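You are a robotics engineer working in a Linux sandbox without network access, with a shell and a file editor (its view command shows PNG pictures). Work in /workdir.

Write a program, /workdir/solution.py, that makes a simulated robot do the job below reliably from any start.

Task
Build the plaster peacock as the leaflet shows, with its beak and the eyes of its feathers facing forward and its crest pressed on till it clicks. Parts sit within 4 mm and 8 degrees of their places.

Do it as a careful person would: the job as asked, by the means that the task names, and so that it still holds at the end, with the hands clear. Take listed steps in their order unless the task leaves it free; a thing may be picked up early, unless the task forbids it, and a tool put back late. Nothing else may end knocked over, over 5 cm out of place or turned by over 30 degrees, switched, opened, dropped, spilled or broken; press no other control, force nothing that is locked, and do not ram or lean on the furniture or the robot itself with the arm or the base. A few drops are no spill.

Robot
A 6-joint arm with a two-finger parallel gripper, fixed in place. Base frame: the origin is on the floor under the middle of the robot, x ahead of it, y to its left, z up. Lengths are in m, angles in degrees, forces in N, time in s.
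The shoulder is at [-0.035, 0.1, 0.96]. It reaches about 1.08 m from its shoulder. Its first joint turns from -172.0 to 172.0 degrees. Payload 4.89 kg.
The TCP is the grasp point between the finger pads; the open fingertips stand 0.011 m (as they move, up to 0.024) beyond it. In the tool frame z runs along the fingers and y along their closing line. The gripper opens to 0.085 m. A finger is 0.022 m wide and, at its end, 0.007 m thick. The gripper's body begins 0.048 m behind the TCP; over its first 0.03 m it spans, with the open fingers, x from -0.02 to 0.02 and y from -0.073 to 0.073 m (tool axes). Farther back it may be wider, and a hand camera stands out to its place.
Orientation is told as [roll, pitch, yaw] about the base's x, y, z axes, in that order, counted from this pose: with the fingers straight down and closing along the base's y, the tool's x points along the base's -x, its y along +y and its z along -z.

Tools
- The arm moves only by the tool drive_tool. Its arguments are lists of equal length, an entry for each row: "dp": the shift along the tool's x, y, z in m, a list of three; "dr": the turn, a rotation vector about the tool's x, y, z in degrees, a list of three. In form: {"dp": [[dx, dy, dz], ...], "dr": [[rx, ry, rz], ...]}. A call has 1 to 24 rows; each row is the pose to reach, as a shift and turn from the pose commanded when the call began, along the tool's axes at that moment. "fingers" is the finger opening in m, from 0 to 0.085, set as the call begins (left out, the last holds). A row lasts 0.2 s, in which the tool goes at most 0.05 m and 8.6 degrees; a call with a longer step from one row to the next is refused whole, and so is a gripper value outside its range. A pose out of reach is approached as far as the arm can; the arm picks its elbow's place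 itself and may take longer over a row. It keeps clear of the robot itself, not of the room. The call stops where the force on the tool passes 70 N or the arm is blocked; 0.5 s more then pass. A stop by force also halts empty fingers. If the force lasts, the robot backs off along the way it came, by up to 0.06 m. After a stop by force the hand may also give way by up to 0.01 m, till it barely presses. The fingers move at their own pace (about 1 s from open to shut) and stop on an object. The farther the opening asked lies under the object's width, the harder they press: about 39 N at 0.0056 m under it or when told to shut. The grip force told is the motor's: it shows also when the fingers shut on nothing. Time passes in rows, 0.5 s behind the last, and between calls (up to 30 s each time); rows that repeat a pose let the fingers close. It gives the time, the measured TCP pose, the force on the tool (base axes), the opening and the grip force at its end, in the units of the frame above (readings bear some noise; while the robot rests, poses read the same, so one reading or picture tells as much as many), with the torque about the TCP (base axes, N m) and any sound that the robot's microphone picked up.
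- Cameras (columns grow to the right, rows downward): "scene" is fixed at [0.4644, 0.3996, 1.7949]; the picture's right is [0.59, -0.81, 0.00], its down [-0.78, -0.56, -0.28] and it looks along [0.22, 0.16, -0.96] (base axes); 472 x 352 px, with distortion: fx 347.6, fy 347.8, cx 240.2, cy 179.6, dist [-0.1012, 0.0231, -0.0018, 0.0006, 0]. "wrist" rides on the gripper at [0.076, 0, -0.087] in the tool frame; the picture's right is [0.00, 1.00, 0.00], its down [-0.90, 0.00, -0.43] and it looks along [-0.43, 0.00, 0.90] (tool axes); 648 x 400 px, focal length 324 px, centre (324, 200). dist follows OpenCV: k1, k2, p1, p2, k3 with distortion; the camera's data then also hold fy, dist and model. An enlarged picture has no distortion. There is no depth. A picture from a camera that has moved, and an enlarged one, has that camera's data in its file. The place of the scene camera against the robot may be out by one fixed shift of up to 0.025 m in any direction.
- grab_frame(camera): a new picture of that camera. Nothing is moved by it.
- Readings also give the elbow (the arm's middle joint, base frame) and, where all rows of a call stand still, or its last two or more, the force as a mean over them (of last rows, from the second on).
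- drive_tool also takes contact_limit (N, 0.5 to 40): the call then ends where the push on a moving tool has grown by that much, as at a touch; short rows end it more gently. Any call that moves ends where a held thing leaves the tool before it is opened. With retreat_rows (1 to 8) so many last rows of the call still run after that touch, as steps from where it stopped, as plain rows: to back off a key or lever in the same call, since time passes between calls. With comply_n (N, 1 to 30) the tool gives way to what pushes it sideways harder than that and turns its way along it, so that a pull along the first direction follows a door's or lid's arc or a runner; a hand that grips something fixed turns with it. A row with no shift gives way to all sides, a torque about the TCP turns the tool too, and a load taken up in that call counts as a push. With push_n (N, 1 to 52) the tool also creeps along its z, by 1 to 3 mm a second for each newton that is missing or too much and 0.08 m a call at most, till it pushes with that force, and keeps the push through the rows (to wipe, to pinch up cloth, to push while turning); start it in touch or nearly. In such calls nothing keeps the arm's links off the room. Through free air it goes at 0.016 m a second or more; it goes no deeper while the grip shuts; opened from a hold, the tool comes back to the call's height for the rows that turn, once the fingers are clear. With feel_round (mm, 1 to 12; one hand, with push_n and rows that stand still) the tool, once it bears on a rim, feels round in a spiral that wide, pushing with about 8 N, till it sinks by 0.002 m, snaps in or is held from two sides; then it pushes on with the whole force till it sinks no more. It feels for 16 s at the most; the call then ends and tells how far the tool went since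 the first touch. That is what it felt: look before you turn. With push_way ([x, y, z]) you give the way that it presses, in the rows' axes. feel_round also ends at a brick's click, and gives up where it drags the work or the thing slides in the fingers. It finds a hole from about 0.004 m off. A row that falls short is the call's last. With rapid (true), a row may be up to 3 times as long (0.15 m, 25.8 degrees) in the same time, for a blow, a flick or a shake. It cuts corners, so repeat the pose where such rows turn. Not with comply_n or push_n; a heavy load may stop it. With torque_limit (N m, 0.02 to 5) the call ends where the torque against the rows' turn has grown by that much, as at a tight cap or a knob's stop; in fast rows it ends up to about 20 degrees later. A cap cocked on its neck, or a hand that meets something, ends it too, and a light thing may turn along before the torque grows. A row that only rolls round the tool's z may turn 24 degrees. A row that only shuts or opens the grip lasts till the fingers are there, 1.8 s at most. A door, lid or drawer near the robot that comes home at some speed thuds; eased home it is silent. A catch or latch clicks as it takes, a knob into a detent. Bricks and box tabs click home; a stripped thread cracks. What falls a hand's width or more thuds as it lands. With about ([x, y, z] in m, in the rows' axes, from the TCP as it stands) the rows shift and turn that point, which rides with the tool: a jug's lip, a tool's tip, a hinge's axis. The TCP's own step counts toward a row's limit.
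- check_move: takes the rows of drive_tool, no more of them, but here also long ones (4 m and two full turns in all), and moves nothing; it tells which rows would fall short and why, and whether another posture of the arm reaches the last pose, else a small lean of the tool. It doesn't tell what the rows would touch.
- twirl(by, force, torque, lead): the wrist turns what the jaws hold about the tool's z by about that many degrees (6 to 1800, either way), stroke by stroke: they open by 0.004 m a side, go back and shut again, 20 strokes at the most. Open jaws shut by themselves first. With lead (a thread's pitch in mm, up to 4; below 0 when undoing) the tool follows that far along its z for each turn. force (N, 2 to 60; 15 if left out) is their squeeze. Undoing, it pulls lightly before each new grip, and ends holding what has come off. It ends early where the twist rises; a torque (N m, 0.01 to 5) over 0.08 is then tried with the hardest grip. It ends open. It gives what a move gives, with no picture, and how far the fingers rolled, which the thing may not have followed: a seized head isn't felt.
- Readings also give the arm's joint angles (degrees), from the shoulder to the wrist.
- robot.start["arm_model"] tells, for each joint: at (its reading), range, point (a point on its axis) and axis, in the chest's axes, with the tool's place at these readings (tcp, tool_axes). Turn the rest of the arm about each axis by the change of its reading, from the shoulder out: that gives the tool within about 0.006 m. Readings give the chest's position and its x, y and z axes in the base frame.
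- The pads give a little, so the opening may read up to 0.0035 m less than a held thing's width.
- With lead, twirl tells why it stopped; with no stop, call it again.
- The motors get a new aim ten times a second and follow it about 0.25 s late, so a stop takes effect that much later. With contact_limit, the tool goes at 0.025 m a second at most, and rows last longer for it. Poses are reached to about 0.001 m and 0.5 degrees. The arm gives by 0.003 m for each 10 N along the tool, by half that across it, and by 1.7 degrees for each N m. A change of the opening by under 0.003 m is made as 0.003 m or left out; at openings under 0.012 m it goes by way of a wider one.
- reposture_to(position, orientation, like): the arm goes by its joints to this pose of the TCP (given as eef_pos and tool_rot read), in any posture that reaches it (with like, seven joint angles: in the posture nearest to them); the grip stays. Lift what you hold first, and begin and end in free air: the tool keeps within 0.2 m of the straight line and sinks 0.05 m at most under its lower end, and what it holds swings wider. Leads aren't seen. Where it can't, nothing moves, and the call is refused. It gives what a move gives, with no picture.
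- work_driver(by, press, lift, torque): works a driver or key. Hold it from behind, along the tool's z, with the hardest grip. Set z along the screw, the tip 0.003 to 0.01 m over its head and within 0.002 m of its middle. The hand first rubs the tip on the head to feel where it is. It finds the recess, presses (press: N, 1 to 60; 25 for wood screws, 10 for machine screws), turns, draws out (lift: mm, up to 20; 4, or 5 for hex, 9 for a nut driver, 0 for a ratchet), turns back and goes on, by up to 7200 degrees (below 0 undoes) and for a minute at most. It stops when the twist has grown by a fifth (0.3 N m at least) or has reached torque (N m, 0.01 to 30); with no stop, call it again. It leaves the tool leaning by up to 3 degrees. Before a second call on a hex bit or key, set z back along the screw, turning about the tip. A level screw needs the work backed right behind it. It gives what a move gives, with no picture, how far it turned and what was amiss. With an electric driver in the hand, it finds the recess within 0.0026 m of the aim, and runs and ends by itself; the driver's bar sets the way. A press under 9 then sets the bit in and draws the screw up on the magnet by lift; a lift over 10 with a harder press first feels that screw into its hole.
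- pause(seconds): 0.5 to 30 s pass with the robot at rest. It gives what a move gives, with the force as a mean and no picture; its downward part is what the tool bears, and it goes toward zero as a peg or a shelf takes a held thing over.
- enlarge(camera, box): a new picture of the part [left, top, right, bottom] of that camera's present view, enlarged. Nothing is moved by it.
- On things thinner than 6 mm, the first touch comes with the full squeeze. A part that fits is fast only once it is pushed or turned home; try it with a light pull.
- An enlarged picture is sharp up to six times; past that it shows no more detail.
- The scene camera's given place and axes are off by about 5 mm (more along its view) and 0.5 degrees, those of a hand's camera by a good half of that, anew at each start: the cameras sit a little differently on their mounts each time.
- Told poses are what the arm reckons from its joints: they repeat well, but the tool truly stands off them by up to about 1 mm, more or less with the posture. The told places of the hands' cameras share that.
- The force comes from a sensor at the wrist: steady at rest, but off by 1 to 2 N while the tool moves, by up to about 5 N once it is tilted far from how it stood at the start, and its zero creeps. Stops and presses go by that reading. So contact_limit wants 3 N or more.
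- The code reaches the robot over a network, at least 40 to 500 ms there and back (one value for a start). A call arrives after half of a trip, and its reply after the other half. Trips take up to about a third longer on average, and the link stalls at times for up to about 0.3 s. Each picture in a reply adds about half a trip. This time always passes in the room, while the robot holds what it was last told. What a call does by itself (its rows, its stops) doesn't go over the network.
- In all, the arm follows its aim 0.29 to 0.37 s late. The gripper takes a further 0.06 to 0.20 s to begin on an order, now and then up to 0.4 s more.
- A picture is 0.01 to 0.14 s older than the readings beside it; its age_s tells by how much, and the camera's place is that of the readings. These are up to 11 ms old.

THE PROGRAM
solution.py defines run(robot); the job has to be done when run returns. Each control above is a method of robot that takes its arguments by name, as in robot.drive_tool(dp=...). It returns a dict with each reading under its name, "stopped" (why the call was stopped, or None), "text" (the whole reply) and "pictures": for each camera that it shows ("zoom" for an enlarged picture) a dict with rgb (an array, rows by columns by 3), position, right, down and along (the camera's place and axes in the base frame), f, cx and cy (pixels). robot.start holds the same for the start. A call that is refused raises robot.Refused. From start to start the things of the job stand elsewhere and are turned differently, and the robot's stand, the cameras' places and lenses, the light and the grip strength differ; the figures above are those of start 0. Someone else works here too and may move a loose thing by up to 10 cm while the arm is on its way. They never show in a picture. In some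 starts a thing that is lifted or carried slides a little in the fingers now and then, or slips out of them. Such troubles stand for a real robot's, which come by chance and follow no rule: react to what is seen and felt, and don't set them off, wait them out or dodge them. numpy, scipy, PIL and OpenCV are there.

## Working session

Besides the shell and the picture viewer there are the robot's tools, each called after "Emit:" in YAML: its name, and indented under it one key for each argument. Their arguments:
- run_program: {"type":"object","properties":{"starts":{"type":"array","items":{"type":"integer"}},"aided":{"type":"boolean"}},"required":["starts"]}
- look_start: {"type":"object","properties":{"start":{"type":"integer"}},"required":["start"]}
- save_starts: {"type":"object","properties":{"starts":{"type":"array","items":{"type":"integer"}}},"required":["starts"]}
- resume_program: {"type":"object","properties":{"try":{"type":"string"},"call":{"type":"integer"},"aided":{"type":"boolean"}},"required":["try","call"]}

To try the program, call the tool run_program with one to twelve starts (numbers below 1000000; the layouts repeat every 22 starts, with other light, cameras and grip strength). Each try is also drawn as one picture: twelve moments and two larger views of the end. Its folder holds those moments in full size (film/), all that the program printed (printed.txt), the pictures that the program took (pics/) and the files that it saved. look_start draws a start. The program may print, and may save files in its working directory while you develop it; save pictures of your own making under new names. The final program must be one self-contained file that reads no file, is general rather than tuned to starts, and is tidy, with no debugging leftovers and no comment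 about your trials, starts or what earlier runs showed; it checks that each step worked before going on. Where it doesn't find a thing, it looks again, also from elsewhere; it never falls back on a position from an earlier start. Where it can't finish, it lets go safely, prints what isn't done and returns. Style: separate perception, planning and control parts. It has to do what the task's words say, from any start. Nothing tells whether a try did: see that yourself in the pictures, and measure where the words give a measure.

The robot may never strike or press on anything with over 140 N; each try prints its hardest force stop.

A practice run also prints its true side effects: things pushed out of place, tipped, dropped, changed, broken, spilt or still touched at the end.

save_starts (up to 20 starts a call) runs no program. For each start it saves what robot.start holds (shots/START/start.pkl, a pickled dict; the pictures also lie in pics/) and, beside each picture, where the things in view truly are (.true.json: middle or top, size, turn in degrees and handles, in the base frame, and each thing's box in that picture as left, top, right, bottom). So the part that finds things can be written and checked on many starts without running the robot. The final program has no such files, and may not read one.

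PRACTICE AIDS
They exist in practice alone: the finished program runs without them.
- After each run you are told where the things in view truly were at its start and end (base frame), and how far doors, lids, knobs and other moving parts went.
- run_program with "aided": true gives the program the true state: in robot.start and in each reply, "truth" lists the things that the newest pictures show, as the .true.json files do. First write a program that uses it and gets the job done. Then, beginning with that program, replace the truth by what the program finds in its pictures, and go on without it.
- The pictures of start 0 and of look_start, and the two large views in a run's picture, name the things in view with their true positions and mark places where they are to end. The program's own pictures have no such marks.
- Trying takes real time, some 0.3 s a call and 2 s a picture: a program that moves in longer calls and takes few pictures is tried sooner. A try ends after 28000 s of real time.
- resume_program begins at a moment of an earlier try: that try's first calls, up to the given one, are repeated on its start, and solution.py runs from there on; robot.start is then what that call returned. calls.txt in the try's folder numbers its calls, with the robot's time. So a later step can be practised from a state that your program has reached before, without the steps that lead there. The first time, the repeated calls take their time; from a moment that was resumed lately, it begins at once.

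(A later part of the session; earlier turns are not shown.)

```bash
cd /workdir && cat src/c2_world.py src/c3_find.py
```

```text
# ============================================================================
# Perception: what is known of the table and the things on it
# ============================================================================

class Table:
    """Maps of the table's top: its outline, and where it is bare or bears known things."""

    CELL, REACH = 4 * MM, 1.4

    def __init__(self):
        self.outline = self.usable = np.zeros((int(2 * self.REACH / self.CELL),) * 2, bool)

    def places(self):
        along = (np.arange(len(self.usable)) + 0.5) * self.CELL - self.REACH
        return np.stack(np.meshgrid(along, along, indexing="ij"), -1)

    def cells(self, points):
        index = np.clip(((points[..., :2] + self.REACH) / self.CELL).astype(int), 0, len(self.usable) - 1)
        return index[..., 0], index[..., 1]

    def look_up(self, layer, points):
        return layer[self.cells(points)]

    def room(self, things):
        """For each cell the distance to the table's edge or to the nearest of the things."""
        free = self.usable.astype(np.uint8)
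        for thing in things:
            outline = np.column_stack(self.cells(moved(thing.pose, thing.kind.points))[::-1]).astype(np.int32)
            cv2.fillConvexPoly(free, cv2.convexHull(outline), 0)
        return cv2.distanceTransform(free, cv2.DIST_L2, cv2.DIST_MASK_PRECISE) * self.CELL


class World:
    """The things that have been found, the table, and the height of its top."""

    def __init__(self):
        self.things, self.table, self.level = [], Table(), None

    def all_of(self, kind):
        return [thing for thing in self.things if thing.kind is kind]

    def one_of(self, kind):
        return next(iter(self.all_of(kind)), None)

    def without(self, *left_out):
        return [thing for thing in self.things if thing not in left_out]

    def riders(self, host):
        """The things that are plugged into a host, and those on them."""
        direct = [thing for thing in self.things if thing.seat and thing.seat.host is host]
        return direct + [rider for thing in direct for rider in self.riders(thing)]

    def put(self, thing, pose):
        """Gives a thing a new pose, and takes what is plugged into it along."""
        for rider in self.riders(thing):
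            rider.pose = pose @ inverse(thing.pose) @ rider.pose
        thing.pose = pose

    def built_in(self, thing):
        return bool(thing.seat) and (thing.seat.host.kind is PLINTH or self.built_in(thing.seat.host))

    def vacant(self, pose, mover=None):
        return not any(thing.seat and np.linalg.norm(thing.pose[:3, 3] - pose[:3, 3]) < 8 * MM
                       for thing in self.without(mover))

    def block_seats(self):
        return [Seat(block, socket @ turn("z", yaw), BLOCK_DEPTH) for block in self.all_of(BLOCK)
                for socket in BLOCK_SOCKETS for yaw in (0, 90, 180, 270)]

    def open_places(self, step):
        return [place for place in step.places
                if not any(thing.seat and thing.seat.place is place for thing in self.things)]

    def open_steps(self):
        return [step for step in STEPS if self.open_places(step)]

    def spares(self, step):
        """The parts for a step that are not in their places; only those on the plinth, if there are such."""
        spares = [thing for thing in self.all_of(step.kind)
                  if not (thing.seat and any(thing.seat.place is place for place in step.places))]
        return [thing for thing in spares if self.built_in(thing)] or spares


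# ============================================================================
# Perception: finding things in pictures
# ============================================================================

Blob = namedtuple("Blob", "pixel area")


def silhouettes(picture, things, paints=None):
    """Where the things should show, with a narrow border; with `paints` only these pieces and the printed leaflet."""
    mask = np.zeros(picture.size[::-1], np.uint8)
    for thing in things + picture.hand:
        border = min(int(6 * MM * picture.pixels_per_metre(thing.middle)) + 2, 24)
        for piece in thing.kind.pieces:
            points = moved(thing.pose, piece.points)
            ahead = moved(inverse(picture.camera), points)[:, 2].mean() > 0.01
            if ahead and (paints is None or piece.paint in paints or thing.kind is LEAFLET):
                outline = cv2.convexHull(picture.project(points).astype(np.int32))
                cv2.fillConvexPoly(mask, outline, 1)
                cv2.polylines(mask, [outline], True, 1, border)
    return mask > 0


def strange_blobs(picture, paint, things):
    """Patches of a paint that none of the things accounts for, the largest first."""
    mask = (picture.mask(paint) & ~silhouettes(picture, things, HUES)).astype(np.uint8)
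    mask = cv2.morphologyEx(mask, cv2.MORPH_OPEN, np.ones((2, 2), np.uint8), anchor=(0, 0))
    _, _, stats, centres = cv2.connectedComponentsWithStats(mask)
    blobs = [Blob(centre + 1.5, area) for centre, area in zip(centres[1:], stats[1:, cv2.CC_STAT_AREA]) if area > 11]
    return sorted(blobs, key=lambda blob: -blob.area)


def sightings(picture, kind, world):
    """Points over the table where a patch of paint could be a thing of this kind, the likeliest first."""
    found = []
    for blob in strange_blobs(picture, kind.paint, world.things):
        point = picture.on_level(blob.pixel, world.level + kind.painted_centre[2] / 2)
        share = blob.area / picture.pixels_per_metre(point) ** 2 / kind.painted_area
        if 0.2 < share < 4 and world.table.look_up(world.table.outline, point) and picture.shows(blob.pixel, 8):
            found.append((abs(math.log(share)), point))
    return [point for _, point in sorted(found, key=lambda pair: pair[0])]


class Patch:
    """A coarse grid of pixels round a point, for comparing guesses at a thing with what the picture shows."""

    def __init__(self, picture, kind, point, others):
        self.picture, self.kind = picture, kind
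        middle, half = picture.project(point), 1.25 * kind.radius * picture.pixels_per_metre(point)
        grid = np.linspace(-half, half, 44)
        pixels = middle + np.stack(np.meshgrid(grid, grid), -1).reshape(-1, 2)
        pixels = pixels[picture.shows(pixels)]
        self.pixels, self.depths = pixels, picture.first_hits(pixels, others + picture.hand)[0]
        hsv = cv2.cvtColor(picture.colours(pixels[None]), cv2.COLOR_RGB2HSV)[0]
        self.seen = {piece.paint: shows_paint(piece.paint, hsv) for piece in kind.pieces}
        cells, free = tuple(pixels.astype(int).T[::-1]), ~silhouettes(picture, others, HUES)
        painted = np.any([picture.mask(paint) for paint in self.seen if paint in HUES], axis=0)
        painted = cv2.morphologyEx(painted.astype(np.uint8), cv2.MORPH_CLOSE, np.ones((5, 5), np.uint8))
        labels = cv2.connectedComponents(painted * free)[1][cells] * picture.mask(kind.paint)[cells]
        votes = np.bincount(labels, (labels > 0) / (np.sum((pixels - middle) ** 2, axis=1) / half ** 2 + 0.03), 2)
        self.free, self.own = free[cells], labels == max(votes.argmax(), 1)

    def paints(self, pose):
        depths, _, paints = self.picture.first_hits(self.pixels, [Thing(self.kind, pose)])
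        return np.where(depths < self.depths, paints, "")

    def centred(self, pose):
        """The pose shifted over the table till its paint lies where the picture has it."""
        drawn = (self.paints(pose) == self.kind.paint) & self.free
        if not drawn.any() or not self.own.any():
            return pose
        height = moved(pose, self.kind.painted_centre)[2]
        here, there = (self.picture.on_level(self.pixels[mask].mean(0), height) for mask in (drawn, self.own))
        return rigid(position=there - here) @ pose

    def agreement(self, pose):
        """The share of the pixels in which the thing at this pose shows as the picture has it."""
        paints = self.paints(pose)
        plain = (paints != "") & (paints != self.kind.paint) & ~self.seen[self.kind.paint]
        exact = np.any([(paints == paint) & seen for paint, seen in self.seen.items()], axis=0)
        return (exact.sum() + 0.6 * (plain & ~exact).sum()) / max(((paints != "") | self.own).sum(), 1)


def on_table(thing, pictures, others, reaches=(6 * MM, 3 * MM, 1.5 * MM, 1 * MM), spread=8 * MM):
    """Fits a thing that rests on something level."""
    upright = thing.kind.turned and abs(thing.pose[2, 2]) > 0.9
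    spreads = (spread, spread, 0.4 * MM, 0.3, 0.3, 0.01 if upright else min(8, 70 * spread / thing.kind.radius))
    return fit(thing, pictures, others, spreads, reaches, rigid(position=thing.middle))


def recognise(kind, picture, point, level, others):
    """The thing of this kind that shows round a point, resting at a level, and its score from 0 to 1."""
    patch, pixel, guesses = Patch(picture, kind, point, others), picture.project(point), []
    for rest in kind.rests[:1] if kind is PLINTH else kind.rests:
        for yaw in range(0, 15 if kind.turned and abs(rest[2, 2]) > 0.9 else 360, 15):
            pose = standing(0, 0, level, yaw) @ rest
            centre = moved(pose, kind.painted_centre)
            pose = patch.centred(rigid(position=picture.on_level(pixel, centre[2]) - centre) @ pose)
            guesses.append((patch.agreement(pose), pose))
    starts = []
    for _, pose in sorted(guesses, key=lambda guess: -guess[0]):
        if len(starts) < 5 and all(gap(pose, other)[1] > 40 for other in starts):
            starts.append(pose)
    results = []

    def refine(start):
        thing = Thing(kind, start)
        match = on_table(thing, [picture], others)
        results.append((patch.agreement(thing.pose), match, thing))
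        most = max(20, *(match.expected for _, match, _ in results))
        return max(results, key=lambda result: result[0] + result[1].evidence / most / 3)

    _, _, best = [refine(start) for start in starts][-1]
    agreement, match, best = refine(kind.laid(best.pose @ turn("z", 180), moved(best.pose, kind.points)[:, 2].min()))
    return best, (agreement + match.share) / 2


def find_plinth(pictures):
    """The plinth, from pictures taken at several places; None if it is in fewer than two of them."""
    marks = [(blob, picture) for picture in pictures for blob in strange_blobs(picture, PLINTH.paint, [])[:3]]
    pairs = sorted(itertools.combinations(marks, 2), key=lambda pair: -min(blob.area for blob, _ in pair))
    for (blob, picture), (other_blob, other) in pairs:
        if other is picture:
            continue
        rays = np.c_[picture.rays(blob.pixel), -other.rays(other_blob.pixel)]
        base = other.camera[:3, 3] - picture.camera[:3, 3]
        depths = np.linalg.lstsq(rays, base, rcond=None)[0]
        share = blob.area * (depths[0] / picture.f) ** 2 / PLINTH.painted_area
        if np.linalg.norm(rays @ depths - base) > 20 * MM or depths.min() < 0.1 or not 0.25 < share < 3:
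            continue
        point = picture.camera[:3, 3] + rays[:, 0] * depths[0]
        plinth, _ = recognise(PLINTH, picture, point, point[2] - PLINTH.painted_centre[2], [])
        spread = (20 * MM, 20 * MM, 20 * MM, 0.01, 0.01, 8)
        fit(plinth, pictures, [], spread, np.array([16, 12, 8, 5, 3]) * MM)
        if Patch(picture, PLINTH, point, []).agreement(plinth.pose) > 0.6:
            return plinth
    return None


def map_table(world, pictures):
    """Learns the table's colour round the plinth and marks where its top is; returns each picture's bare pixels."""
    table = world.table
    places = np.dstack([table.places(), np.full(table.usable.shape, world.level)])
    around = abs(np.linalg.norm(places - world.one_of(PLINTH).pose[:3, 3], axis=-1) - 0.17) < 0.04
    seen, bare, masks = np.zeros_like(around), np.zeros_like(around), []
    for picture in pictures:
        pixels = picture.project(places)
        cells = tuple(np.clip(pixels, 0, picture.size - 1).astype(int).transpose(2, 0, 1)[::-1])
        visible = picture.shows(pixels) & ~silhouettes(picture, world.things)[cells]
        hsv = cv2.cvtColor(picture.rgb, cv2.COLOR_RGB2HSV)
        samples = hsv[cells][visible & around]
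        if len(samples) > 200:
            hue, saturation, _ = np.median(samples[samples[:, 1] >= np.median(samples[:, 1])], axis=0)
        masks.append((abs(hsv[..., 0] - hue) < 16) & (hsv[..., 1] > 0.62 * saturation))
        seen, bare = seen | visible, bare | (visible & masks[-1][cells])
    speck = np.ones((4, 4), np.uint8)
    _, labels = cv2.connectedComponents(cv2.morphologyEx(bare.astype(np.uint8), cv2.MORPH_OPEN, speck))
    top = np.isin(labels, labels[around & (labels > 0)])
    outline = np.zeros(top.shape, np.uint8)
    cv2.fillConvexPoly(outline, cv2.convexHull(np.argwhere(top)[:, ::-1].astype(np.int32)), 1)
    table.outline = outline > 0
    table.usable = table.outline & (cv2.morphologyEx((seen & ~bare).astype(np.uint8), cv2.MORPH_OPEN, speck) == 0)
    return masks


def find_leaflet(world, pictures, bare_masks):
    """The leaflet, by the edges of its board against the bare table; None if there are none such."""
    table, corners = world.table, LEAFLET.pieces[0].points
    width, up = corners[:, 0].max(), unit(corners[corners[:, 2].argmax()] * (0, 1, 1))
    rim = [((x, 0, 0), up) for x in np.linspace(-0.95, 0.95, 20) * width]
    rim += [(up * along + (side * width, 0, 0), (-side, 0, 0)) for along in np.linspace(0.02, 0.16, 8) for side in (-1, 1)]
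    points, inward = (np.array(column, float) for column in zip(*rim))
    probes = np.stack([points + 13 * MM * inward, points - 13 * MM * inward])
    edge = cv2.morphologyEx(table.usable.astype(np.uint8), cv2.MORPH_GRADIENT, np.ones((3, 3), np.uint8)) > 0
    edge[1::2] = edge[:, 1::2] = False
    feet = np.c_[table.places()[edge], np.full(edge.sum(), world.level)]
    open_masks = [~silhouettes(picture, world.things) for picture in pictures]
    best, best_pose = 0.0, None
    for yaw in range(0, 360, 3):
        places = feet[table.look_up(table.outline, feet + moved(turn("z", yaw), (0, 0.06, 0)))]
        scores = np.zeros(len(places))
        for picture, bare, clear in zip(pictures, bare_masks, open_masks):
            pixels = picture.project(places[:, None, None] + moved(turn("z", yaw), probes))
            columns, rows = np.moveaxis(np.clip(pixels, 0, picture.size - 1).astype(int), -1, 0)
            valid, is_bare = (picture.shows(pixels) & clear[rows, columns]).all(1), bare[rows, columns]
            scores += (valid & ~is_bare[:, 0] & is_bare[:, 1]).mean(1) - (valid & is_bare[:, 0]).mean(1)
        if scores.max(initial=0) > best:
            best, best_pose = scores.max(), standing(*places[scores.argmax()], yaw)
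    if best < 0.6:
        return None
    leaflet = Thing(LEAFLET, best_pose)
    on_table(leaflet, pictures, world.things, np.array([16, 10, 6]) * MM)
    return leaflet


def seat_in_blocks(world, pictures, held=None):
    """Seats the standing feathers in their drying blocks, which are looked for under them where need be."""
    for feather in [thing for thing in world.without(held) if thing.kind.name == "feather" and thing.pose[2, 2] > 0.9]:
        if world.built_in(feather):
            continue
        if not block_seat(world, feather):
            tried = []
            for socket, yaw in itertools.product(BLOCK_SOCKETS, (0, 90)):
                block = Thing(BLOCK, feather.pose @ turn("z", yaw) @ inverse(socket))
                share = on_table(block, pictures, world.things, np.array([14, 8, 4, 3]) * MM).share
                holds = np.linalg.norm((block.pose @ socket - feather.pose)[:3, 3]) < 10 * MM
                tried.append((share * holds, block))
            share, block = max(tried, key=lambda pair: pair[0])
            if share > 0.55:
                overlapped = [old for old in world.all_of(BLOCK) if gap(old.pose, block.pose)[0] < 0.12]
                world.things = world.without(*overlapped) + [block]
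        feather.seat = block_seat(world, feather)
        feather.pose = feather.seat.pose if feather.seat else feather.pose


def block_seat(world, feather):
    near = [seat for seat in world.block_seats() if gap(seat.pose, feather.pose)[0] < 10 * MM]
    return min(near, key=lambda seat: gap(seat.pose, feather.pose)[1], default=None)


def fit_seated(thing, pictures, others, heights=(0.0,)):
    """Fits a thing in its seat, which it may not have reached the bottom of."""
    seat, home, results = thing.seat, thing.home(), []
    for height in heights:
        thing.pose = home @ shift(z=height)
        spread = (0.7 * MM, 0.7 * MM, 3 * MM, 2, 2, 0.01 if thing.kind.turned else 2)
        results.append((fit(thing, pictures, others, spread, pivot=home @ shift(z=seat.depth * 0.7)), thing.pose))
    match, thing.pose = max(results, key=lambda result: result[0].evidence)
    return match


def fit_held(thing, pivot, picture, others, firm=False):
    """Fits a thing between the pads, where it may have slid or swung; `firm` says that its depth there is known."""
    start, results = thing.pose, []
    spread = (2 * MM, 0.5 * MM, (0.2 if firm else 1.5) * MM, 1, 3, 0.01 if thing.kind.turned else 1)
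    for swing in (0, -5, 5, -10, 10, -17, 17, -25, 25):
        thing.pose = pivot @ turn("y", swing) @ inverse(pivot) @ start
        match = fit(thing, [picture], others, spread, np.array([6, 3, 1.5, 0.8, 0.6]) * MM, pivot)
        tip = thing.kind.name == "feather" and match.at_foot >= 2
        results.append((match.share + 0.5 * tip - 0.15 * bool(swing) - abs(swing) / 200, match, thing.pose))
        if match.share + 0.2 * tip > 0.9:
            break
    _, match, thing.pose = max(results, key=lambda result: result[0])
    return match
```

```bash
cd /workdir && cat src/d1_motion.py
```

```text
# ============================================================================
# Planning: the arm's joints, clearances and paths
# ============================================================================

SHOULDER = np.array([0.06, 0.0, 0.96])
UPPER_ARM, FOREARM, SIDE_STEP, WRIST, TOOL = 0.425, 0.392, 0.134, 0.1, 0.242
FLANGE = rigid([[-1, 0, 0], [0, 0, 1], [0, 1, 0]])
JOINT_RANGES = np.array([(-165, -90, 16, -60, 25, -171), (165, 107, 150, 265, 155, 171)])
AMPLE = 20 * MM


def joints_for(tool, slack=0.0):
    """The joint angles, elbow up, that put the tool there; None where it is out of reach."""
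    wrist = tool[:3, 3] - TOOL * tool[:3, 2] - SHOULDER
    span = math.hypot(wrist[0], wrist[1])
    if span < 1.5 * SIDE_STEP:
        return None
    pan = math.degrees(math.atan2(wrist[1], wrist[0]) - math.asin(SIDE_STEP / span))
    back = turn("z", -pan)[:3, :3]
    axes, wrist = back @ tool[:3, :3], back @ wrist
    pitch, swing = math.atan2(-axes[0, 2], -axes[2, 2]), math.acos(min(max(axes[1, 2], -1), 1))
    out, up = wrist[0] - WRIST * math.cos(pitch), wrist[2] + WRIST * math.sin(pitch)
    cosine = (out ** 2 + up ** 2 - UPPER_ARM ** 2 - FOREARM ** 2) / (2 * UPPER_ARM * FOREARM)
    if abs(cosine) > 1:
        return None
    elbow = math.acos(cosine)
    lift = math.atan2(out, up) - math.atan2(FOREARM * math.sin(elbow), UPPER_ARM + FOREARM * cosine)
    side = np.array([math.cos(pitch), 0, -math.sin(pitch)]) @ axes
    joints = np.r_[pan, np.degrees([lift, elbow, lift + elbow - pitch, swing, math.atan2(side[1], -side[0])])]
    return joints if ((joints > JOINT_RANGES[0] - slack) & (joints < JOINT_RANGES[1] + slack)).all() else None


def arm_line(joints):
    """Points along the middle of the arm, from the shoulder to the wrist."""
    lift, fore, pitch = np.radians([joints[1], joints[1] + joints[2], joints[1] + joints[2] - joints[3]])
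    links = [(0, 0, 0), (UPPER_ARM * np.sin(lift), 0, UPPER_ARM * np.cos(lift)),
             (FOREARM * np.sin(fore), 0, FOREARM * np.cos(fore)), (0, SIDE_STEP, 0),
             (WRIST * np.cos(pitch), 0, -WRIST * np.sin(pitch))]
    return SHOULDER + moved(turn("z", joints[0]), np.cumsum(links, axis=0))


def tool_at(joints):
    return (rigid(position=arm_line(joints)[-1]) @ turn("z", joints[0]) @ turn("y", joints[1] + joints[2] - joints[3])
            @ turn("x", -joints[4]) @ turn("y", joints[5]) @ FLANGE @ shift(z=TOOL))


def box_distances(points, boxes):
    """From each point to the nearest of the boxes."""
    outside = np.maximum(np.maximum(boxes[0] - points[:, None], points[:, None] - boxes[1]), 0)
    return np.sqrt(np.einsum("ijk,ijk->ij", outside, outside).min(1))


class Room:
    """The table and the things on it, for telling how far the arm keeps off them (AMPLE at most)."""

    CELL = 24 * MM

    def __init__(self, things, level):
        self.level = level
        self.points = np.vstack([[(0, 0, -1)]] + [moved(thing.pose, thing.kind.skin) for thing in things])
        grid = np.floor(self.points / self.CELL)
        _, first, self.cell_of = np.unique(grid @ (1e6, 1e3, 1), return_index=True, return_inverse=True)
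        self.cells = (grid[first] + 0.5) * self.CELL

    def tree(self):
        return cKDTree(self.points)

    def over_table(self, tool, opening):
        """The pads may come nearer to the table than the rest of the hand."""
        low, high = hand_boxes(round(opening, 3))
        lowest = np.minimum(low * tool[2, :3], high * tool[2, :3]).sum(1) + tool[2, 3] - self.level
        return min(AMPLE, lowest[2:].min(), 2 * lowest[:2].min() + 2 * MM)

    def round_hand(self, tool, opening):
        boxes, back = hand_boxes(round(opening, 3)), inverse(tool)
        cells = moved(back, self.cells)
        close = np.linalg.norm(cells - (0.01, 0, -0.08), axis=1) < 0.19
        close[close] = box_distances(cells[close], boxes) < AMPLE + self.CELL * 0.87
        near = moved(back, self.points[close[self.cell_of]])
        return box_distances(near, boxes).min(initial=self.over_table(tool, opening))

    def round_arm(self, tool, joints):
        line = np.r_[arm_line(joints)[1:], moved(tool, [(0, 0, -0.2)])]
        links, offsets = np.diff(line, axis=0), self.cells[:, None] - line[:-1]
        shares = np.clip((offsets * links).sum(2) / (links * links).sum(1), 0, 1)
        nearest = np.linalg.norm(offsets - shares[..., None] * links, axis=2).min()
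        return min(nearest - self.CELL / 2, line[:, 2].min() - self.level) - 0.068

    def round_thing(self, kind, pose):
        """Leaves the table out."""
        return min(AMPLE, self.tree.query(moved(pose, kind.skin), distance_upper_bound=AMPLE)[0].min())

    def hides(self, point, eye):
        """Whether something stands in the line of sight to a point on a thing."""
        line = point + np.outer(np.arange(0.025, 0.15, 2 * MM), unit(eye - point))
        return self.tree.query(line, distance_upper_bound=AMPLE)[0].min() < 3.5 * MM

    def round_robot(self, joints, opening, load=None):
        """`load` is the kind of a held thing and its pose in the tool frame."""
        tool = tool_at(joints)
        free = min(self.round_hand(tool, opening), self.round_arm(tool, joints))
        if load and free > 0:
            kind, pose = load[0], tool @ load[1]
            free = min(free, self.round_thing(kind, pose), moved(pose, kind.points)[:, 2].min() - self.level)
        return free


def joint_rows(start, end, stride):
    """Joint angles on the straight way between two postures; the tool moves `stride` at most from each to the next."""
    tools = [tool_at(joints) for joints in np.linspace(start, end, 7)]
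    longest = max(max(far, angle * 0.0054) for far, angle in map(gap, tools, tools[1:]))
    return np.linspace(start, end, int(6.3 * longest / stride) + 2)[1:]


def raised(tool, height):
    """The posture with the tool that much higher, drawn in toward the shoulder as far as need be."""
    inward = unit((SHOULDER - tool[:3, 3]) * (1, 1, 0))
    postures = (joints_for(rigid(position=UP * height + inward * draw) @ tool, 5) for draw in np.arange(0, 0.3, 0.02))
    return next((joints for joints in postures if joints is not None), None)


def plan_path(room, start, goal, opening, load=None):
    """The postures to pass on the way between two poses of the tool, the goal's last.

    The way keeps well off all things, and an empty hand crosses high, as far as that can be had.
    """
    ends = [joints_for(start, 12), joints_for(goal, 3)]
    if ends[0] is None or ends[1] is None:
        raise NoWay("a pose is out of reach")
    tight = [(tool[:3, 3], room.round_robot(joints, opening, load)) for tool, joints in zip((start, goal), ends)]

    def clear(*postures):
        for joints in (row for a, b in zip(postures, postures[1:]) for row in joint_rows(a, b, 14 * MM)):
            at = tool_at(joints)[:3, 3]
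            if at[2] < room.level + floor and min(math.dist(at[:2], end[:2]) for end, _ in tight) > 0.07:
                return False
            need = min(margin, *(0.7 * free + margin * 5 * math.dist(at, end) for end, free in tight)) - MM
            if room.round_robot(joints, opening, load) < need:
                return False
        return True

    def escapes(tool, end):
        for back, height in itertools.product((0, 0.04, 0.09), (0, 0.04, 0.08, 0.13, 0.2, 0.3)):
            way = [raised(tool @ shift(z=-back), up) for up in sorted({0, height})]
            if all(joints is not None for joints in way) and (not back or margin < AMPLE) and clear(end, *way):
                yield 1.2 * back + height, way

    for margin, floor in ((AMPLE, 0.0 if load else 0.15), (12 * MM, 0.0), (6 * MM, 0.0)):
        if clear(*ends):
            return ends[1:]
        ways = [sorted(escapes(tool, end), key=lambda way: way[0]) for tool, end in zip((start, goal), ends)]
        for (_, out), (_, home) in sorted(itertools.product(*ways), key=lambda pair: pair[0][0] + pair[1][0]):
            if clear(out[-1], home[-1]):
                return [*out, *home[::-1], ends[1]]
        for (_, out), (_, home) in itertools.product(ways[0][-2:], ways[1][-2:]):
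            above = [np.r_[way[-1][0], -5, 90, 85, 90, way[-1][5]] for way in (out, home)]
            if clear(out[-1], *above, home[-1]):
                return [*out, *above, *home[::-1], ends[1]]
    raise NoWay("no free path")


def view_pose(target, distance, bearing, tilt, roll=0.0):
    """The tool pose whose camera looks at the target along a bearing, `tilt` degrees from straight down."""
    camera = standing(*target, bearing) @ turn("y", 180 - tilt) @ turn("z", 90 + roll) @ shift(z=-distance)
    return camera @ inverse(CAMERA)


def around_shoulder(reach, azimuth, height):
    return moved(standing(*SHOULDER[:2], height, azimuth), (reach, 0, 0))


def overviews(azimuth, level):
    """Three high views that cover the table within reach, round a direction from the shoulder."""
    for side in (-1, 0, 1):
        target = around_shoulder(0.9, azimuth + 17 * side, level)
        sight = target - around_shoulder(0.42, azimuth + 30 * side, level + 0.53)
        yield view_pose(target, np.linalg.norm(sight), heading(sight), lean(-unit(sight)))


def close_views(azimuth, level):
    """Steeper views, from other sides, into what the overviews leave hidden."""
    for reach, side, swing in ((0.85, 0, 0), (0.85, 22, -45), (0.85, -22, 45), (0.85, -22, -25), (0.85, 22, 25),
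                               (0.62, 35, 0), (0.62, 0, 0), (0.62, -35, 0), (0.8, 0, 70), (0.8, 0, -70)):
        yield view_pose(around_shoulder(reach, azimuth + side, level), 0.42, azimuth + side + swing, 24)


def calibration_views(target):
    """Views of a point from several sides and distances, two of them rolled."""
    azimuth = heading(target - SHOULDER)
    for distance, swing, tilt, roll in ((0.25, 0, 30, 0), (0.3, -60, 35, 0), (0.4, 0, 35, -80), (0.3, 60, 35, 0),
                                        (0.3, 0, 30, 80)):
        yield view_pose(target, distance, azimuth + swing, tilt, roll)


def inspection_views(plinth):
    """Views of the peacock, those from its front first."""
    target, backward = moved(plinth.pose, (0, 0.02, 0.11)), heading(plinth.pose[:, 1])
    for swing, tilt, rolls in ((25, 50, [0]), (-25, 50, [0]), (0, 35, [0, 180]), (55, 40, [0, 180]), (-55, 40, [0, 180]),
                               (155, 45, [0]), (-155, 45, [0]), (90, 30, [0]), (-90, 30, [0]), (180, 15, [0])):
        poses = [view_pose(target, 0.3, backward + swing, tilt, roll) for roll in rolls]
        yield next((pose for pose in poses if joints_for(pose) is not None), poses[0])
```

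```bash
cd /workdir && cat src/d2_grips.py
```

```text
# ============================================================================
# Planning: grips, and how to bring a part to its seat
# ============================================================================

STAND_OFF = 55 * MM
HOVER, AIM = 25 * MM, 7 * MM


class Grip:
    """The tool's pose in a thing's frame, the thing's width between the pads, and where they touch it (tool frame)."""

    def __init__(self, kind, tool, width, touch, cost):
        self.kind, self.tool, self.width, self.touch, self.cost = kind, tool, width, touch, cost
        self.opening = min(width + 22 * MM, WIDEST)

    def with_tool(self, tool):
        """The same grip after the thing has moved in it."""
        grip = Grip(self.kind, tool, self.width, self.touch, self.cost)
        grip.shows_peg = self.shows_peg
        return grip

    def shows_peg(self):
        """Whether the camera has a good view of the thing's peg, if it has one."""
        camera = (self.tool @ CAMERA)[:3, 3]
        to_peg = unit(camera * (1, 1, 0)) * 3.5 * MM + UP * 2 * MM - camera
        depth = min(piece.ray_depths(camera, unit(to_peg)[None])[0] for piece in self.kind.pieces)
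        in_view = unit(to_peg) @ (self.tool @ CAMERA)[:3, 2] > 0.92
        return not self.kind.pegged or (in_view and depth > np.linalg.norm(to_peg) - 12 * MM)

    def can_aim(self, room, pose, depth):
        """Whether the camera can watch the thing's peg, if it has one, enter a seat."""
        eye = (pose @ shift(z=depth + AIM) @ self.tool @ CAMERA)[:3, 3]
        rim = unit((self.tool @ CAMERA)[:3, 3] * (1, 1, 0)) * 4 * MM + UP * (depth + AIM / 2)
        return not self.kind.pegged or (self.shows_peg and not room.hides(moved(pose, rim), eye))

    def poses(self, pose, way_out):
        """Tool poses at a thing: gripping it, backed off from it, and drawing it out."""
        tool = pose @ self.tool
        return [tool, rigid(position=way_out) @ tool, tool @ shift(z=-STAND_OFF),
                rigid(position=way_out / 2) @ tool, tool @ shift(z=-STAND_OFF / 2)]

    def clearances(self, room, poses):
        yield room.round_hand(poses[0], self.width)
        for tool in poses:
            yield room.round_hand(tool, self.opening)


@functools.lru_cache(maxsize=None)
def grips_of(kind):
    """All grips in which the pads close squarely on a pinch and nothing else of the hand touches."""
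    grips = []
    for pinch, side in itertools.product(kind.pinches, (1, -1)):
        line = side * np.array(pinch.line, float)
        down = unit(line * line[2] - UP)
        base = rigid(np.c_[np.cross(line, down), line, down], np.array(pinch.middle) * MM)
        for angle, (rank, (x, z)) in itertools.product(range(-180, 180, 10), enumerate(pinch.spots)):
            tool = base @ turn("y", angle) @ shift(-x * MM, 0, -z * MM)
            local = moved(inverse(tool), kind.skin)
            between_pads = local[(abs(local[:, 0]) < 11 * MM) & (abs(local[:, 2] - 4 * MM) < 19 * MM), 1]
            width, offset = np.ptp(between_pads), (between_pads.max() + between_pads.min()) / 2
            cost = pinch.cost + 0.1 * rank + 0.6 * min(abs(angle) / 45, 2) ** 2
            grip = Grip(kind, tool @ shift(y=offset), width, shift(x * MM, 0, z * MM), cost)
            local = local - (0, offset, 0)
            passing = np.vstack([local + UP * back for back in (0, 0.02, 0.04)])
            if (abs(offset) < 2 * MM and width < WIDEST - 10 * MM
                    and box_distances(local, hand_boxes(round(width, 3))[:, 2:]).min() > 1.5 * MM
                    and box_distances(passing, hand_boxes(round(grip.opening, 3))).min() > 4 * MM):
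                grips.append(grip)
    return sorted(grips, key=lambda grip: grip.cost)


class Stop:
    """A pose in which a thing rests, on the table or in a seat."""

    def __init__(self, pose, seat=None, cost=0.0):
        self.pose, self.seat, self.cost = pose, seat, cost
        self.way_out = pose[:3, 2] * (seat.depth + HOVER) if seat else UP * 1.5 * HOVER


def berth_merit(room, grip, pose, way_out, least, slack=0.0):
    """How well the arm can grip a thing at a pose and draw it out; None if it keeps less than `least` off things."""
    downward = -pose[2, :3] @ grip.tool[:3, 2]
    if downward < 0.4 or room.over_table(pose @ grip.tool, grip.width) < least:
        return None
    poses = grip.poses(pose, way_out)
    postures = list(itertools.takewhile(lambda joints: joints is not None, (joints_for(p, slack) for p in poses)))
    if len(postures) < len(poses) or np.ptp(postures, axis=0).max() > 60:
        return None
    free = AMPLE
    for clearance in itertools.chain(grip.clearances(room, poses), map(room.round_arm, poses[:3], postures)):
        free = min(free, clearance)
        if free < least:
            return None
    return min(free / (12 * MM), 1) + min(np.min(postures, axis=0)[2], 36) / 40 + downward


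Pick = namedtuple("Pick", "detours merit grip pose")
Slide = namedtuple("Slide", "grip poses blockers")


class Transfer:
    """Ways to bring a thing to one of the seats, if need be by putting it down and gripping it anew.

    Without seats the goal is any rest that keeps away from the things in `keep_free`.
    """

    def __init__(self, world, thing, seats=(), keep_free=()):
        self.world, self.thing, self.keep_free = world, thing, list(keep_free)
        self.room, self.berths = Room(world.without(thing), world.level), {}
        self.later_room = Room(world.without(thing) + self.keep_free, world.level)
        self.goals = [Stop(seat.pose, seat) for seat in seats] or self.rests

    def berth(self, grip, stop, taking=False):
        """The merit of a grip at a stop and the thing's pose there, or None."""
        if (grip, stop) not in self.berths:
            self.berths[grip, stop] = max(self._berths(grip, stop, taking), key=lambda berth: berth[0], default=None)
        return self.berths[grip, stop]

    def _berths(self, grip, stop, taking):
        """A grip that is only planned has to meet higher demands than the one that the hand has."""
        planned, plugging = grip in grips_of(grip.kind), stop.seat and not taking
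        blind = bool(plugging) and not grip.can_aim(self.room, stop.pose, stop.seat.depth)
        if (blind and planned) or (plugging and stop.seat.host.kind is PLINTH and grip.cost > 1.9):
            return
        room = self.room if taking or stop.seat else self.later_room
        for pose in grip.kind.spun(stop.pose):
            merit = berth_merit(room, grip, pose, stop.way_out, *((4 * MM, 0) if planned else (2 * MM, 3)))
            if merit is not None:
                yield merit - stop.cost - 2 * blind, pose

    def rests(self):
        """Where the thing can be put down for a while."""
        kind, world = self.thing.kind, self.world
        if kind.name == "feather":
            return [Stop(seat.pose, seat) for seat in world.block_seats() if world.vacant(seat.pose, self.thing)]
        rests = kind.rests if self.thing.pose[2, 2] < 0.7 else kind.rests[:1]
        return [Stop(standing(x, y, world.level, yaw) @ rest, cost=cost + (rest is not rests[0]))
                for x, y, cost in free_spots(world, self.thing, self.keep_free) for rest in rests
                for yaw in range(0, 30 if kind.turned and rest is rests[0] else 360, 30)]

    def stages(self):
        """The goals, then the rests that are one grip away from these, and so on."""
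        stops = self.goals
        for _ in range(2):
            yield stops
            onward = (grip for grip in grips_of(self.thing.kind) if any(self.berth(grip, stop) for stop in stops))
            onward = list(itertools.islice(onward, 12 if stops is self.goals and self.thing.pose[2, 2] > 0.7 else None))
            stops = [rest for rest in self.rests if any(self.berth(grip, rest) for grip in onward)]
        yield stops

    def best(self, offers):
        """From (merit, grip) pairs the best that leads on: how many rests it needs, its merit, grip and stop."""
        for detours, stops in enumerate(self.stages()):
            options = []
            for merit, grip in sorted(offers, key=lambda offer: -offer[0]):
                berths = [(berth, stop) for stop in stops if (berth := self.berth(grip, stop))]
                if berths:
                    (there, pose), stop = max(berths, key=lambda pair: pair[0][0])
                    options.append((detours, merit + there, grip, Stop(pose, stop.seat)))
                if len(options) == 8:
                    break
            if options:
                return max(options, key=lambda option: option[1])
        return None

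    def pick(self, avoid=()):
        """The best way from where the thing lies: rests needed, merit, grip, and the thing's pose for that grip."""
        here = Stop(self.thing.pose, self.thing.seat)
        offers = [(berth[0] - grip.cost - sum(grip is bad for bad in avoid), grip) for grip in grips_of(self.thing.kind)
                  if (berth := self.berth(grip, here, taking=True))]
        best = self.best(offers)
        return best and Pick(*best[:3], self.berth(best[2], here, taking=True)[1])

    def drop(self, grip):
        """The stop to bring the thing to in the grip that it has; any rest where none leads on."""
        best = self.best([(0, grip)]) or Transfer(self.world, self.thing, (), self.keep_free).best([(0, grip)])
        return best and best[3]


def plan_press(world, crest):
    """How to set the shut fingertips on top of the crest, as upright as can be."""
    room = Room(world.without(crest), world.level)
    for tilt in (0, 10, 20):
        options = []
        for spin, side in itertools.product(range(0, 360, 15), (1, -1)):
            tool = standing(0, 0, CREST.corners[-1, 2], spin) @ turn("y", 180 + side * tilt) @ shift(z=-fingertip(0))
            grip = Grip(CREST, tool, 0.0, np.eye(4), 0.0)
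            merit = berth_merit(room, grip, crest.pose, UP * HOVER, 4 * MM)
            options += [] if merit is None else [(merit, grip)]
        if options:
            return max(options, key=lambda option: option[0])[1]
    raise NoWay("there is no way to press the crest")


def blockers_of(world, thing, seats, keep_free):
    """The loose parts without any one of which the thing could be brought to one of the seats."""
    blockers = []
    for other in world.without(thing):
        if other.kind.pinches and other.kind is not PLINTH and not world.built_in(other):
            emptier = copy.copy(world)
            emptier.things = world.without(other)
            blockers += [other] if Transfer(emptier, thing, seats, keep_free).pick() else []
    return blockers


def stranded_parts(world):
    """The small parts that can be taken up now, but not once the steps before theirs are done."""
    site, built, stranded = world.one_of(PLINTH).pose, [], []
    for step, part in finished_layout():
        thing = next(iter(world.spares(step)), None)
        if thing and thing.kind.name != "feather" and not thing.seat:
            gone = {other.kind for other in built}
            room = Room([other for other in world.without(thing) if other.kind not in gone] + built, world.level)
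            if not any(berth_merit(room, grip, pose, UP * HOVER, 7 * MM, -3) is not None
                       for grip in grips_of(thing.kind) for pose in thing.kind.spun(thing.pose)):
                stranded += [thing] if Transfer(world, thing, (), peacock_at(site)).pick() else []
        built.append(Thing(part.kind, site @ part.pose))
    return stranded


def free_spots(world, thing, keep_free, count=3):
    """Roomy places on the table within easy reach: x, y and a cost."""
    room = world.table.room(world.without(thing) + keep_free)
    places = world.table.places().reshape(-1, 2)
    reach = np.linalg.norm(places - SHOULDER[:2], axis=1)
    costs = (12 * np.maximum(0.11 - room.ravel(), 0) + 8 * np.maximum(abs(reach - 0.66) - 0.14, 0)
             + 0.5 * np.linalg.norm(places - thing.middle[:2], axis=1))
    costs[room.ravel() < thing.kind.radius + 10 * MM] = np.inf
    spots = []
    while len(spots) < count and np.isfinite(costs.min()):
        spots.append((*places[costs.argmin()], costs.min()))
        costs[np.linalg.norm(places - spots[-1][:2], axis=1) < 0.12] = np.inf
    return spots


# ============================================================================
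# Planning: where the plinth has to stand for the arm to reach all its seats
# ============================================================================

def finished_layout():
    """All parts with their poses on the plinth, in the order of the steps."""
    poses, layout = {PLINTH: np.eye(4)}, []
    for step in STEPS:
        for place in step.places:
            poses[step.kind] = poses[step.host] @ place
            layout.append((step, Thing(step.kind, poses[step.kind])))
    return layout


def peacock_at(site):
    """The plinth and all its parts, as they would stand at a site."""
    return [Thing(PLINTH, site)] + [Thing(part.kind, site @ part.pose) for _, part in finished_layout()]


@functools.lru_cache(maxsize=None)
def seat_grips(index):
    """Good grips for a part of the finished layout that keep the hand off the earlier parts, with the part's pose."""
    layout = finished_layout()
    step, part = layout[index]
    earlier = [other for at, (its, other) in enumerate(layout) if at < index or (at > index and its is step)]
    room, found = Room(earlier + [Thing(PLINTH, np.eye(4))], 0.0), []
    for grip, pose in itertools.product(grips_of(step.kind), step.kind.spun(part.pose)[::2]):
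        poses = grip.poses(pose, pose[:3, 2] * (step.depth + HOVER))
        if grip.cost < 0.5 and grip.can_aim(room, pose, step.depth) and poses[0][2, 2] < -0.4 and all(
                clearance > 5 * MM for clearance in grip.clearances(room, poses)):
            found.append((grip, pose))
    return found[:24]


class Site:
    """Tells whether the rest of the peacock can be built with the plinth at a pose, and how to slide it there."""

    STRIDE, SWING, SPAN = 15 * MM, 10, 16

    def __init__(self, world, ignored=()):
        self.world, self.plinth = world, world.one_of(PLINTH)
        self.loose = [thing for thing in world.without(self.plinth, *ignored) if not world.built_in(thing)]
        self.tasks = []
        for index, (step, _) in enumerate(finished_layout()):
            if world.open_places(step):
                gone = {part.kind for _, part in finished_layout()[:index + 1]}
                gone -= {step.kind} if len(world.open_places(step)) > 1 else set()
                around = [thing for thing in self.loose if thing.kind not in gone]
                self.tasks.append((index, step, Room(around, world.level)))

    def serves(self, site, least, slack):
        for task in list(self.tasks):
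            index, step, room = task
            options = [(grip, site @ pose) for grip, pose in seat_grips(index)]
            pose = options[0][1]
            way_out = pose[:3, 2] * (step.depth + HOVER)
            if (all(berth_merit(room, grip, at, way_out, least, slack) is None for grip, at in options) or
                    min(room.round_thing(step.kind, at) for at in (pose, rigid(position=way_out) @ pose)) < least):
                self.tasks.sort(key=lambda other: other is not task)
                return False
        return True

    def slide(self, least, slack, longest):
        """The grip and the plinth's poses on the shortest slide to a place that serves, or None."""
        table, start = self.world.table, self.plinth.pose
        if self.serves(start, least, slack):
            return None, [start]
        room, rim = table.room(self.loose), PLINTH.pieces[2].points
        rim = rim[rim[:, 2] == 0]

        def pose_of(state):
            return standing(*(start[:3, 3] + (state[0] * self.STRIDE, state[1] * self.STRIDE, 0)),
                            heading(start[:, 0]) + state[2] * self.SWING)

        def clearance(state):
            return table.look_up(room, moved(pose_of(state), rim)).min()

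        shifts, swings = np.arange(-self.SPAN, self.SPAN + 1), np.arange(-18, 19)
        offsets = np.stack(np.meshgrid(shifts, shifts, indexing="ij"), -1)[:, :, None] * self.STRIDE
        free = np.stack([table.look_up(room, moved(pose_of((0, 0, swing)), rim)[:, :2] + offsets).min(-1)
                         for swing in swings], -1)
        margin = min(9 * MM, clearance((0, 0, 0)) - MM)
        states = np.stack(np.meshgrid(shifts, shifts, swings, indexing="ij"), -1).reshape(-1, 3)
        lengths, parents = shortest_ways(free > margin, 1 + 60 * np.maximum(AMPLE - free, 0), len(states) // 2)
        around, built = Room(self.loose, self.world.level), self.world.riders(self.plinth)
        riders = [(thing.kind, inverse(start) @ thing.pose) for thing in built]
        grips = [grip for grip in grips_of(PLINTH)
                 if berth_merit(Room(built, self.world.level), grip, start, UP * MM, 4 * MM, 30) is not None]
        for node in np.argsort(lengths):
            if lengths[node] * self.STRIDE > longest or not grips:
                return None
            if node == len(states) // 2 or states[node, :2].sum() % 2 or free.flat[node] < 9 * MM:
                continue
            if self.serves(pose_of(states[node]), least, slack):
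                way = [node]
                while parents[way[0]] >= 0:
                    way.insert(0, parents[way[0]])
                poses = [pose_of(state) for state in straightened(
                    states[way], lambda state: clearance(state) >= min(free.flat[way].min(), 15 * MM) - 0.5 * MM)]
                if all(around.round_thing(kind, pose @ place) > 8 * MM for pose in poses for kind, place in riders):
                    grip = next((grip for grip in grips if can_slide(around, grip, poses)), None)
                    if grip:
                        return grip, poses
        return None


def shortest_ways(open_cells, weights, source):
    """Dijkstra's lengths and parents over the open cells of a grid."""
    numbers = np.arange(open_cells.size).reshape(open_cells.shape)
    padded = np.pad(np.where(open_cells, numbers, -1), 1, constant_values=-1)
    links = []
    for step in itertools.product((-1, 0, 1), repeat=3):
        others = np.roll(padded, step, (0, 1, 2))[1:-1, 1:-1, 1:-1]
        linked = open_cells & (others >= 0) & any(step)
        links.append((weights[linked] * np.linalg.norm(step), others[linked], numbers[linked]))
    costs, sources, targets = map(np.concatenate, zip(*links))
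    return dijkstra(coo_matrix((costs, (sources, targets)), (numbers.size,) * 2).tocsr(),
                    indices=source, return_predecessors=True)


def straightened(way, allowed):
    """States half a cell apart along a way through a grid, with its corners cut where that is allowed."""
    states, at = [way[0]], 0
    while at < len(way) - 1:
        for to in range(len(way) - 1, at, -1):
            line = np.linspace(way[at], way[to], 2 * abs(way[to] - way[at]).max() + 1)[1:]
            if to == at + 1 or all(map(allowed, line)):
                break
        states.extend(line)
        at = to
    return states


def can_slide(room, grip, poses):
    tools = [pose @ grip.tool for pose in poses]
    if any(berth_merit(room, grip, pose, UP * 5 * MM, 6 * MM) is None for pose in (poses[0], poses[-1])):
        return False
    postures = [joints_for(tool) for tool in tools]
    return (all(joints is not None for joints in postures) and abs(np.diff(postures, axis=0)).max() < 30
            and all(room.round_robot(joints, grip.width) > 5 * MM for joints in postures)
            and Room([], room.level).round_hand(tools[0], grip.opening) > 5 * MM)


def plan_slide(world):
    """The grip, the plinth's poses on its way, and the parts to clear away first; None if all can or must stay."""
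    if Site(world).serves(world.one_of(PLINTH).pose, 6 * MM, 0):
        return None
    small = [thing for thing in world.things if thing.kind in (BODY, NECK, CREST) and not thing.seat]
    for least, slack, longest in ((11 * MM, -6, 0.3), (8 * MM, -2, 0.7)):
        for count in range(len(small) + 1):
            for ignored in itertools.combinations(small, count):
                slide = Site(world, ignored).slide(least, slack, longest)
                if slide:
                    return Slide(*slide, list(ignored))
    return None
```

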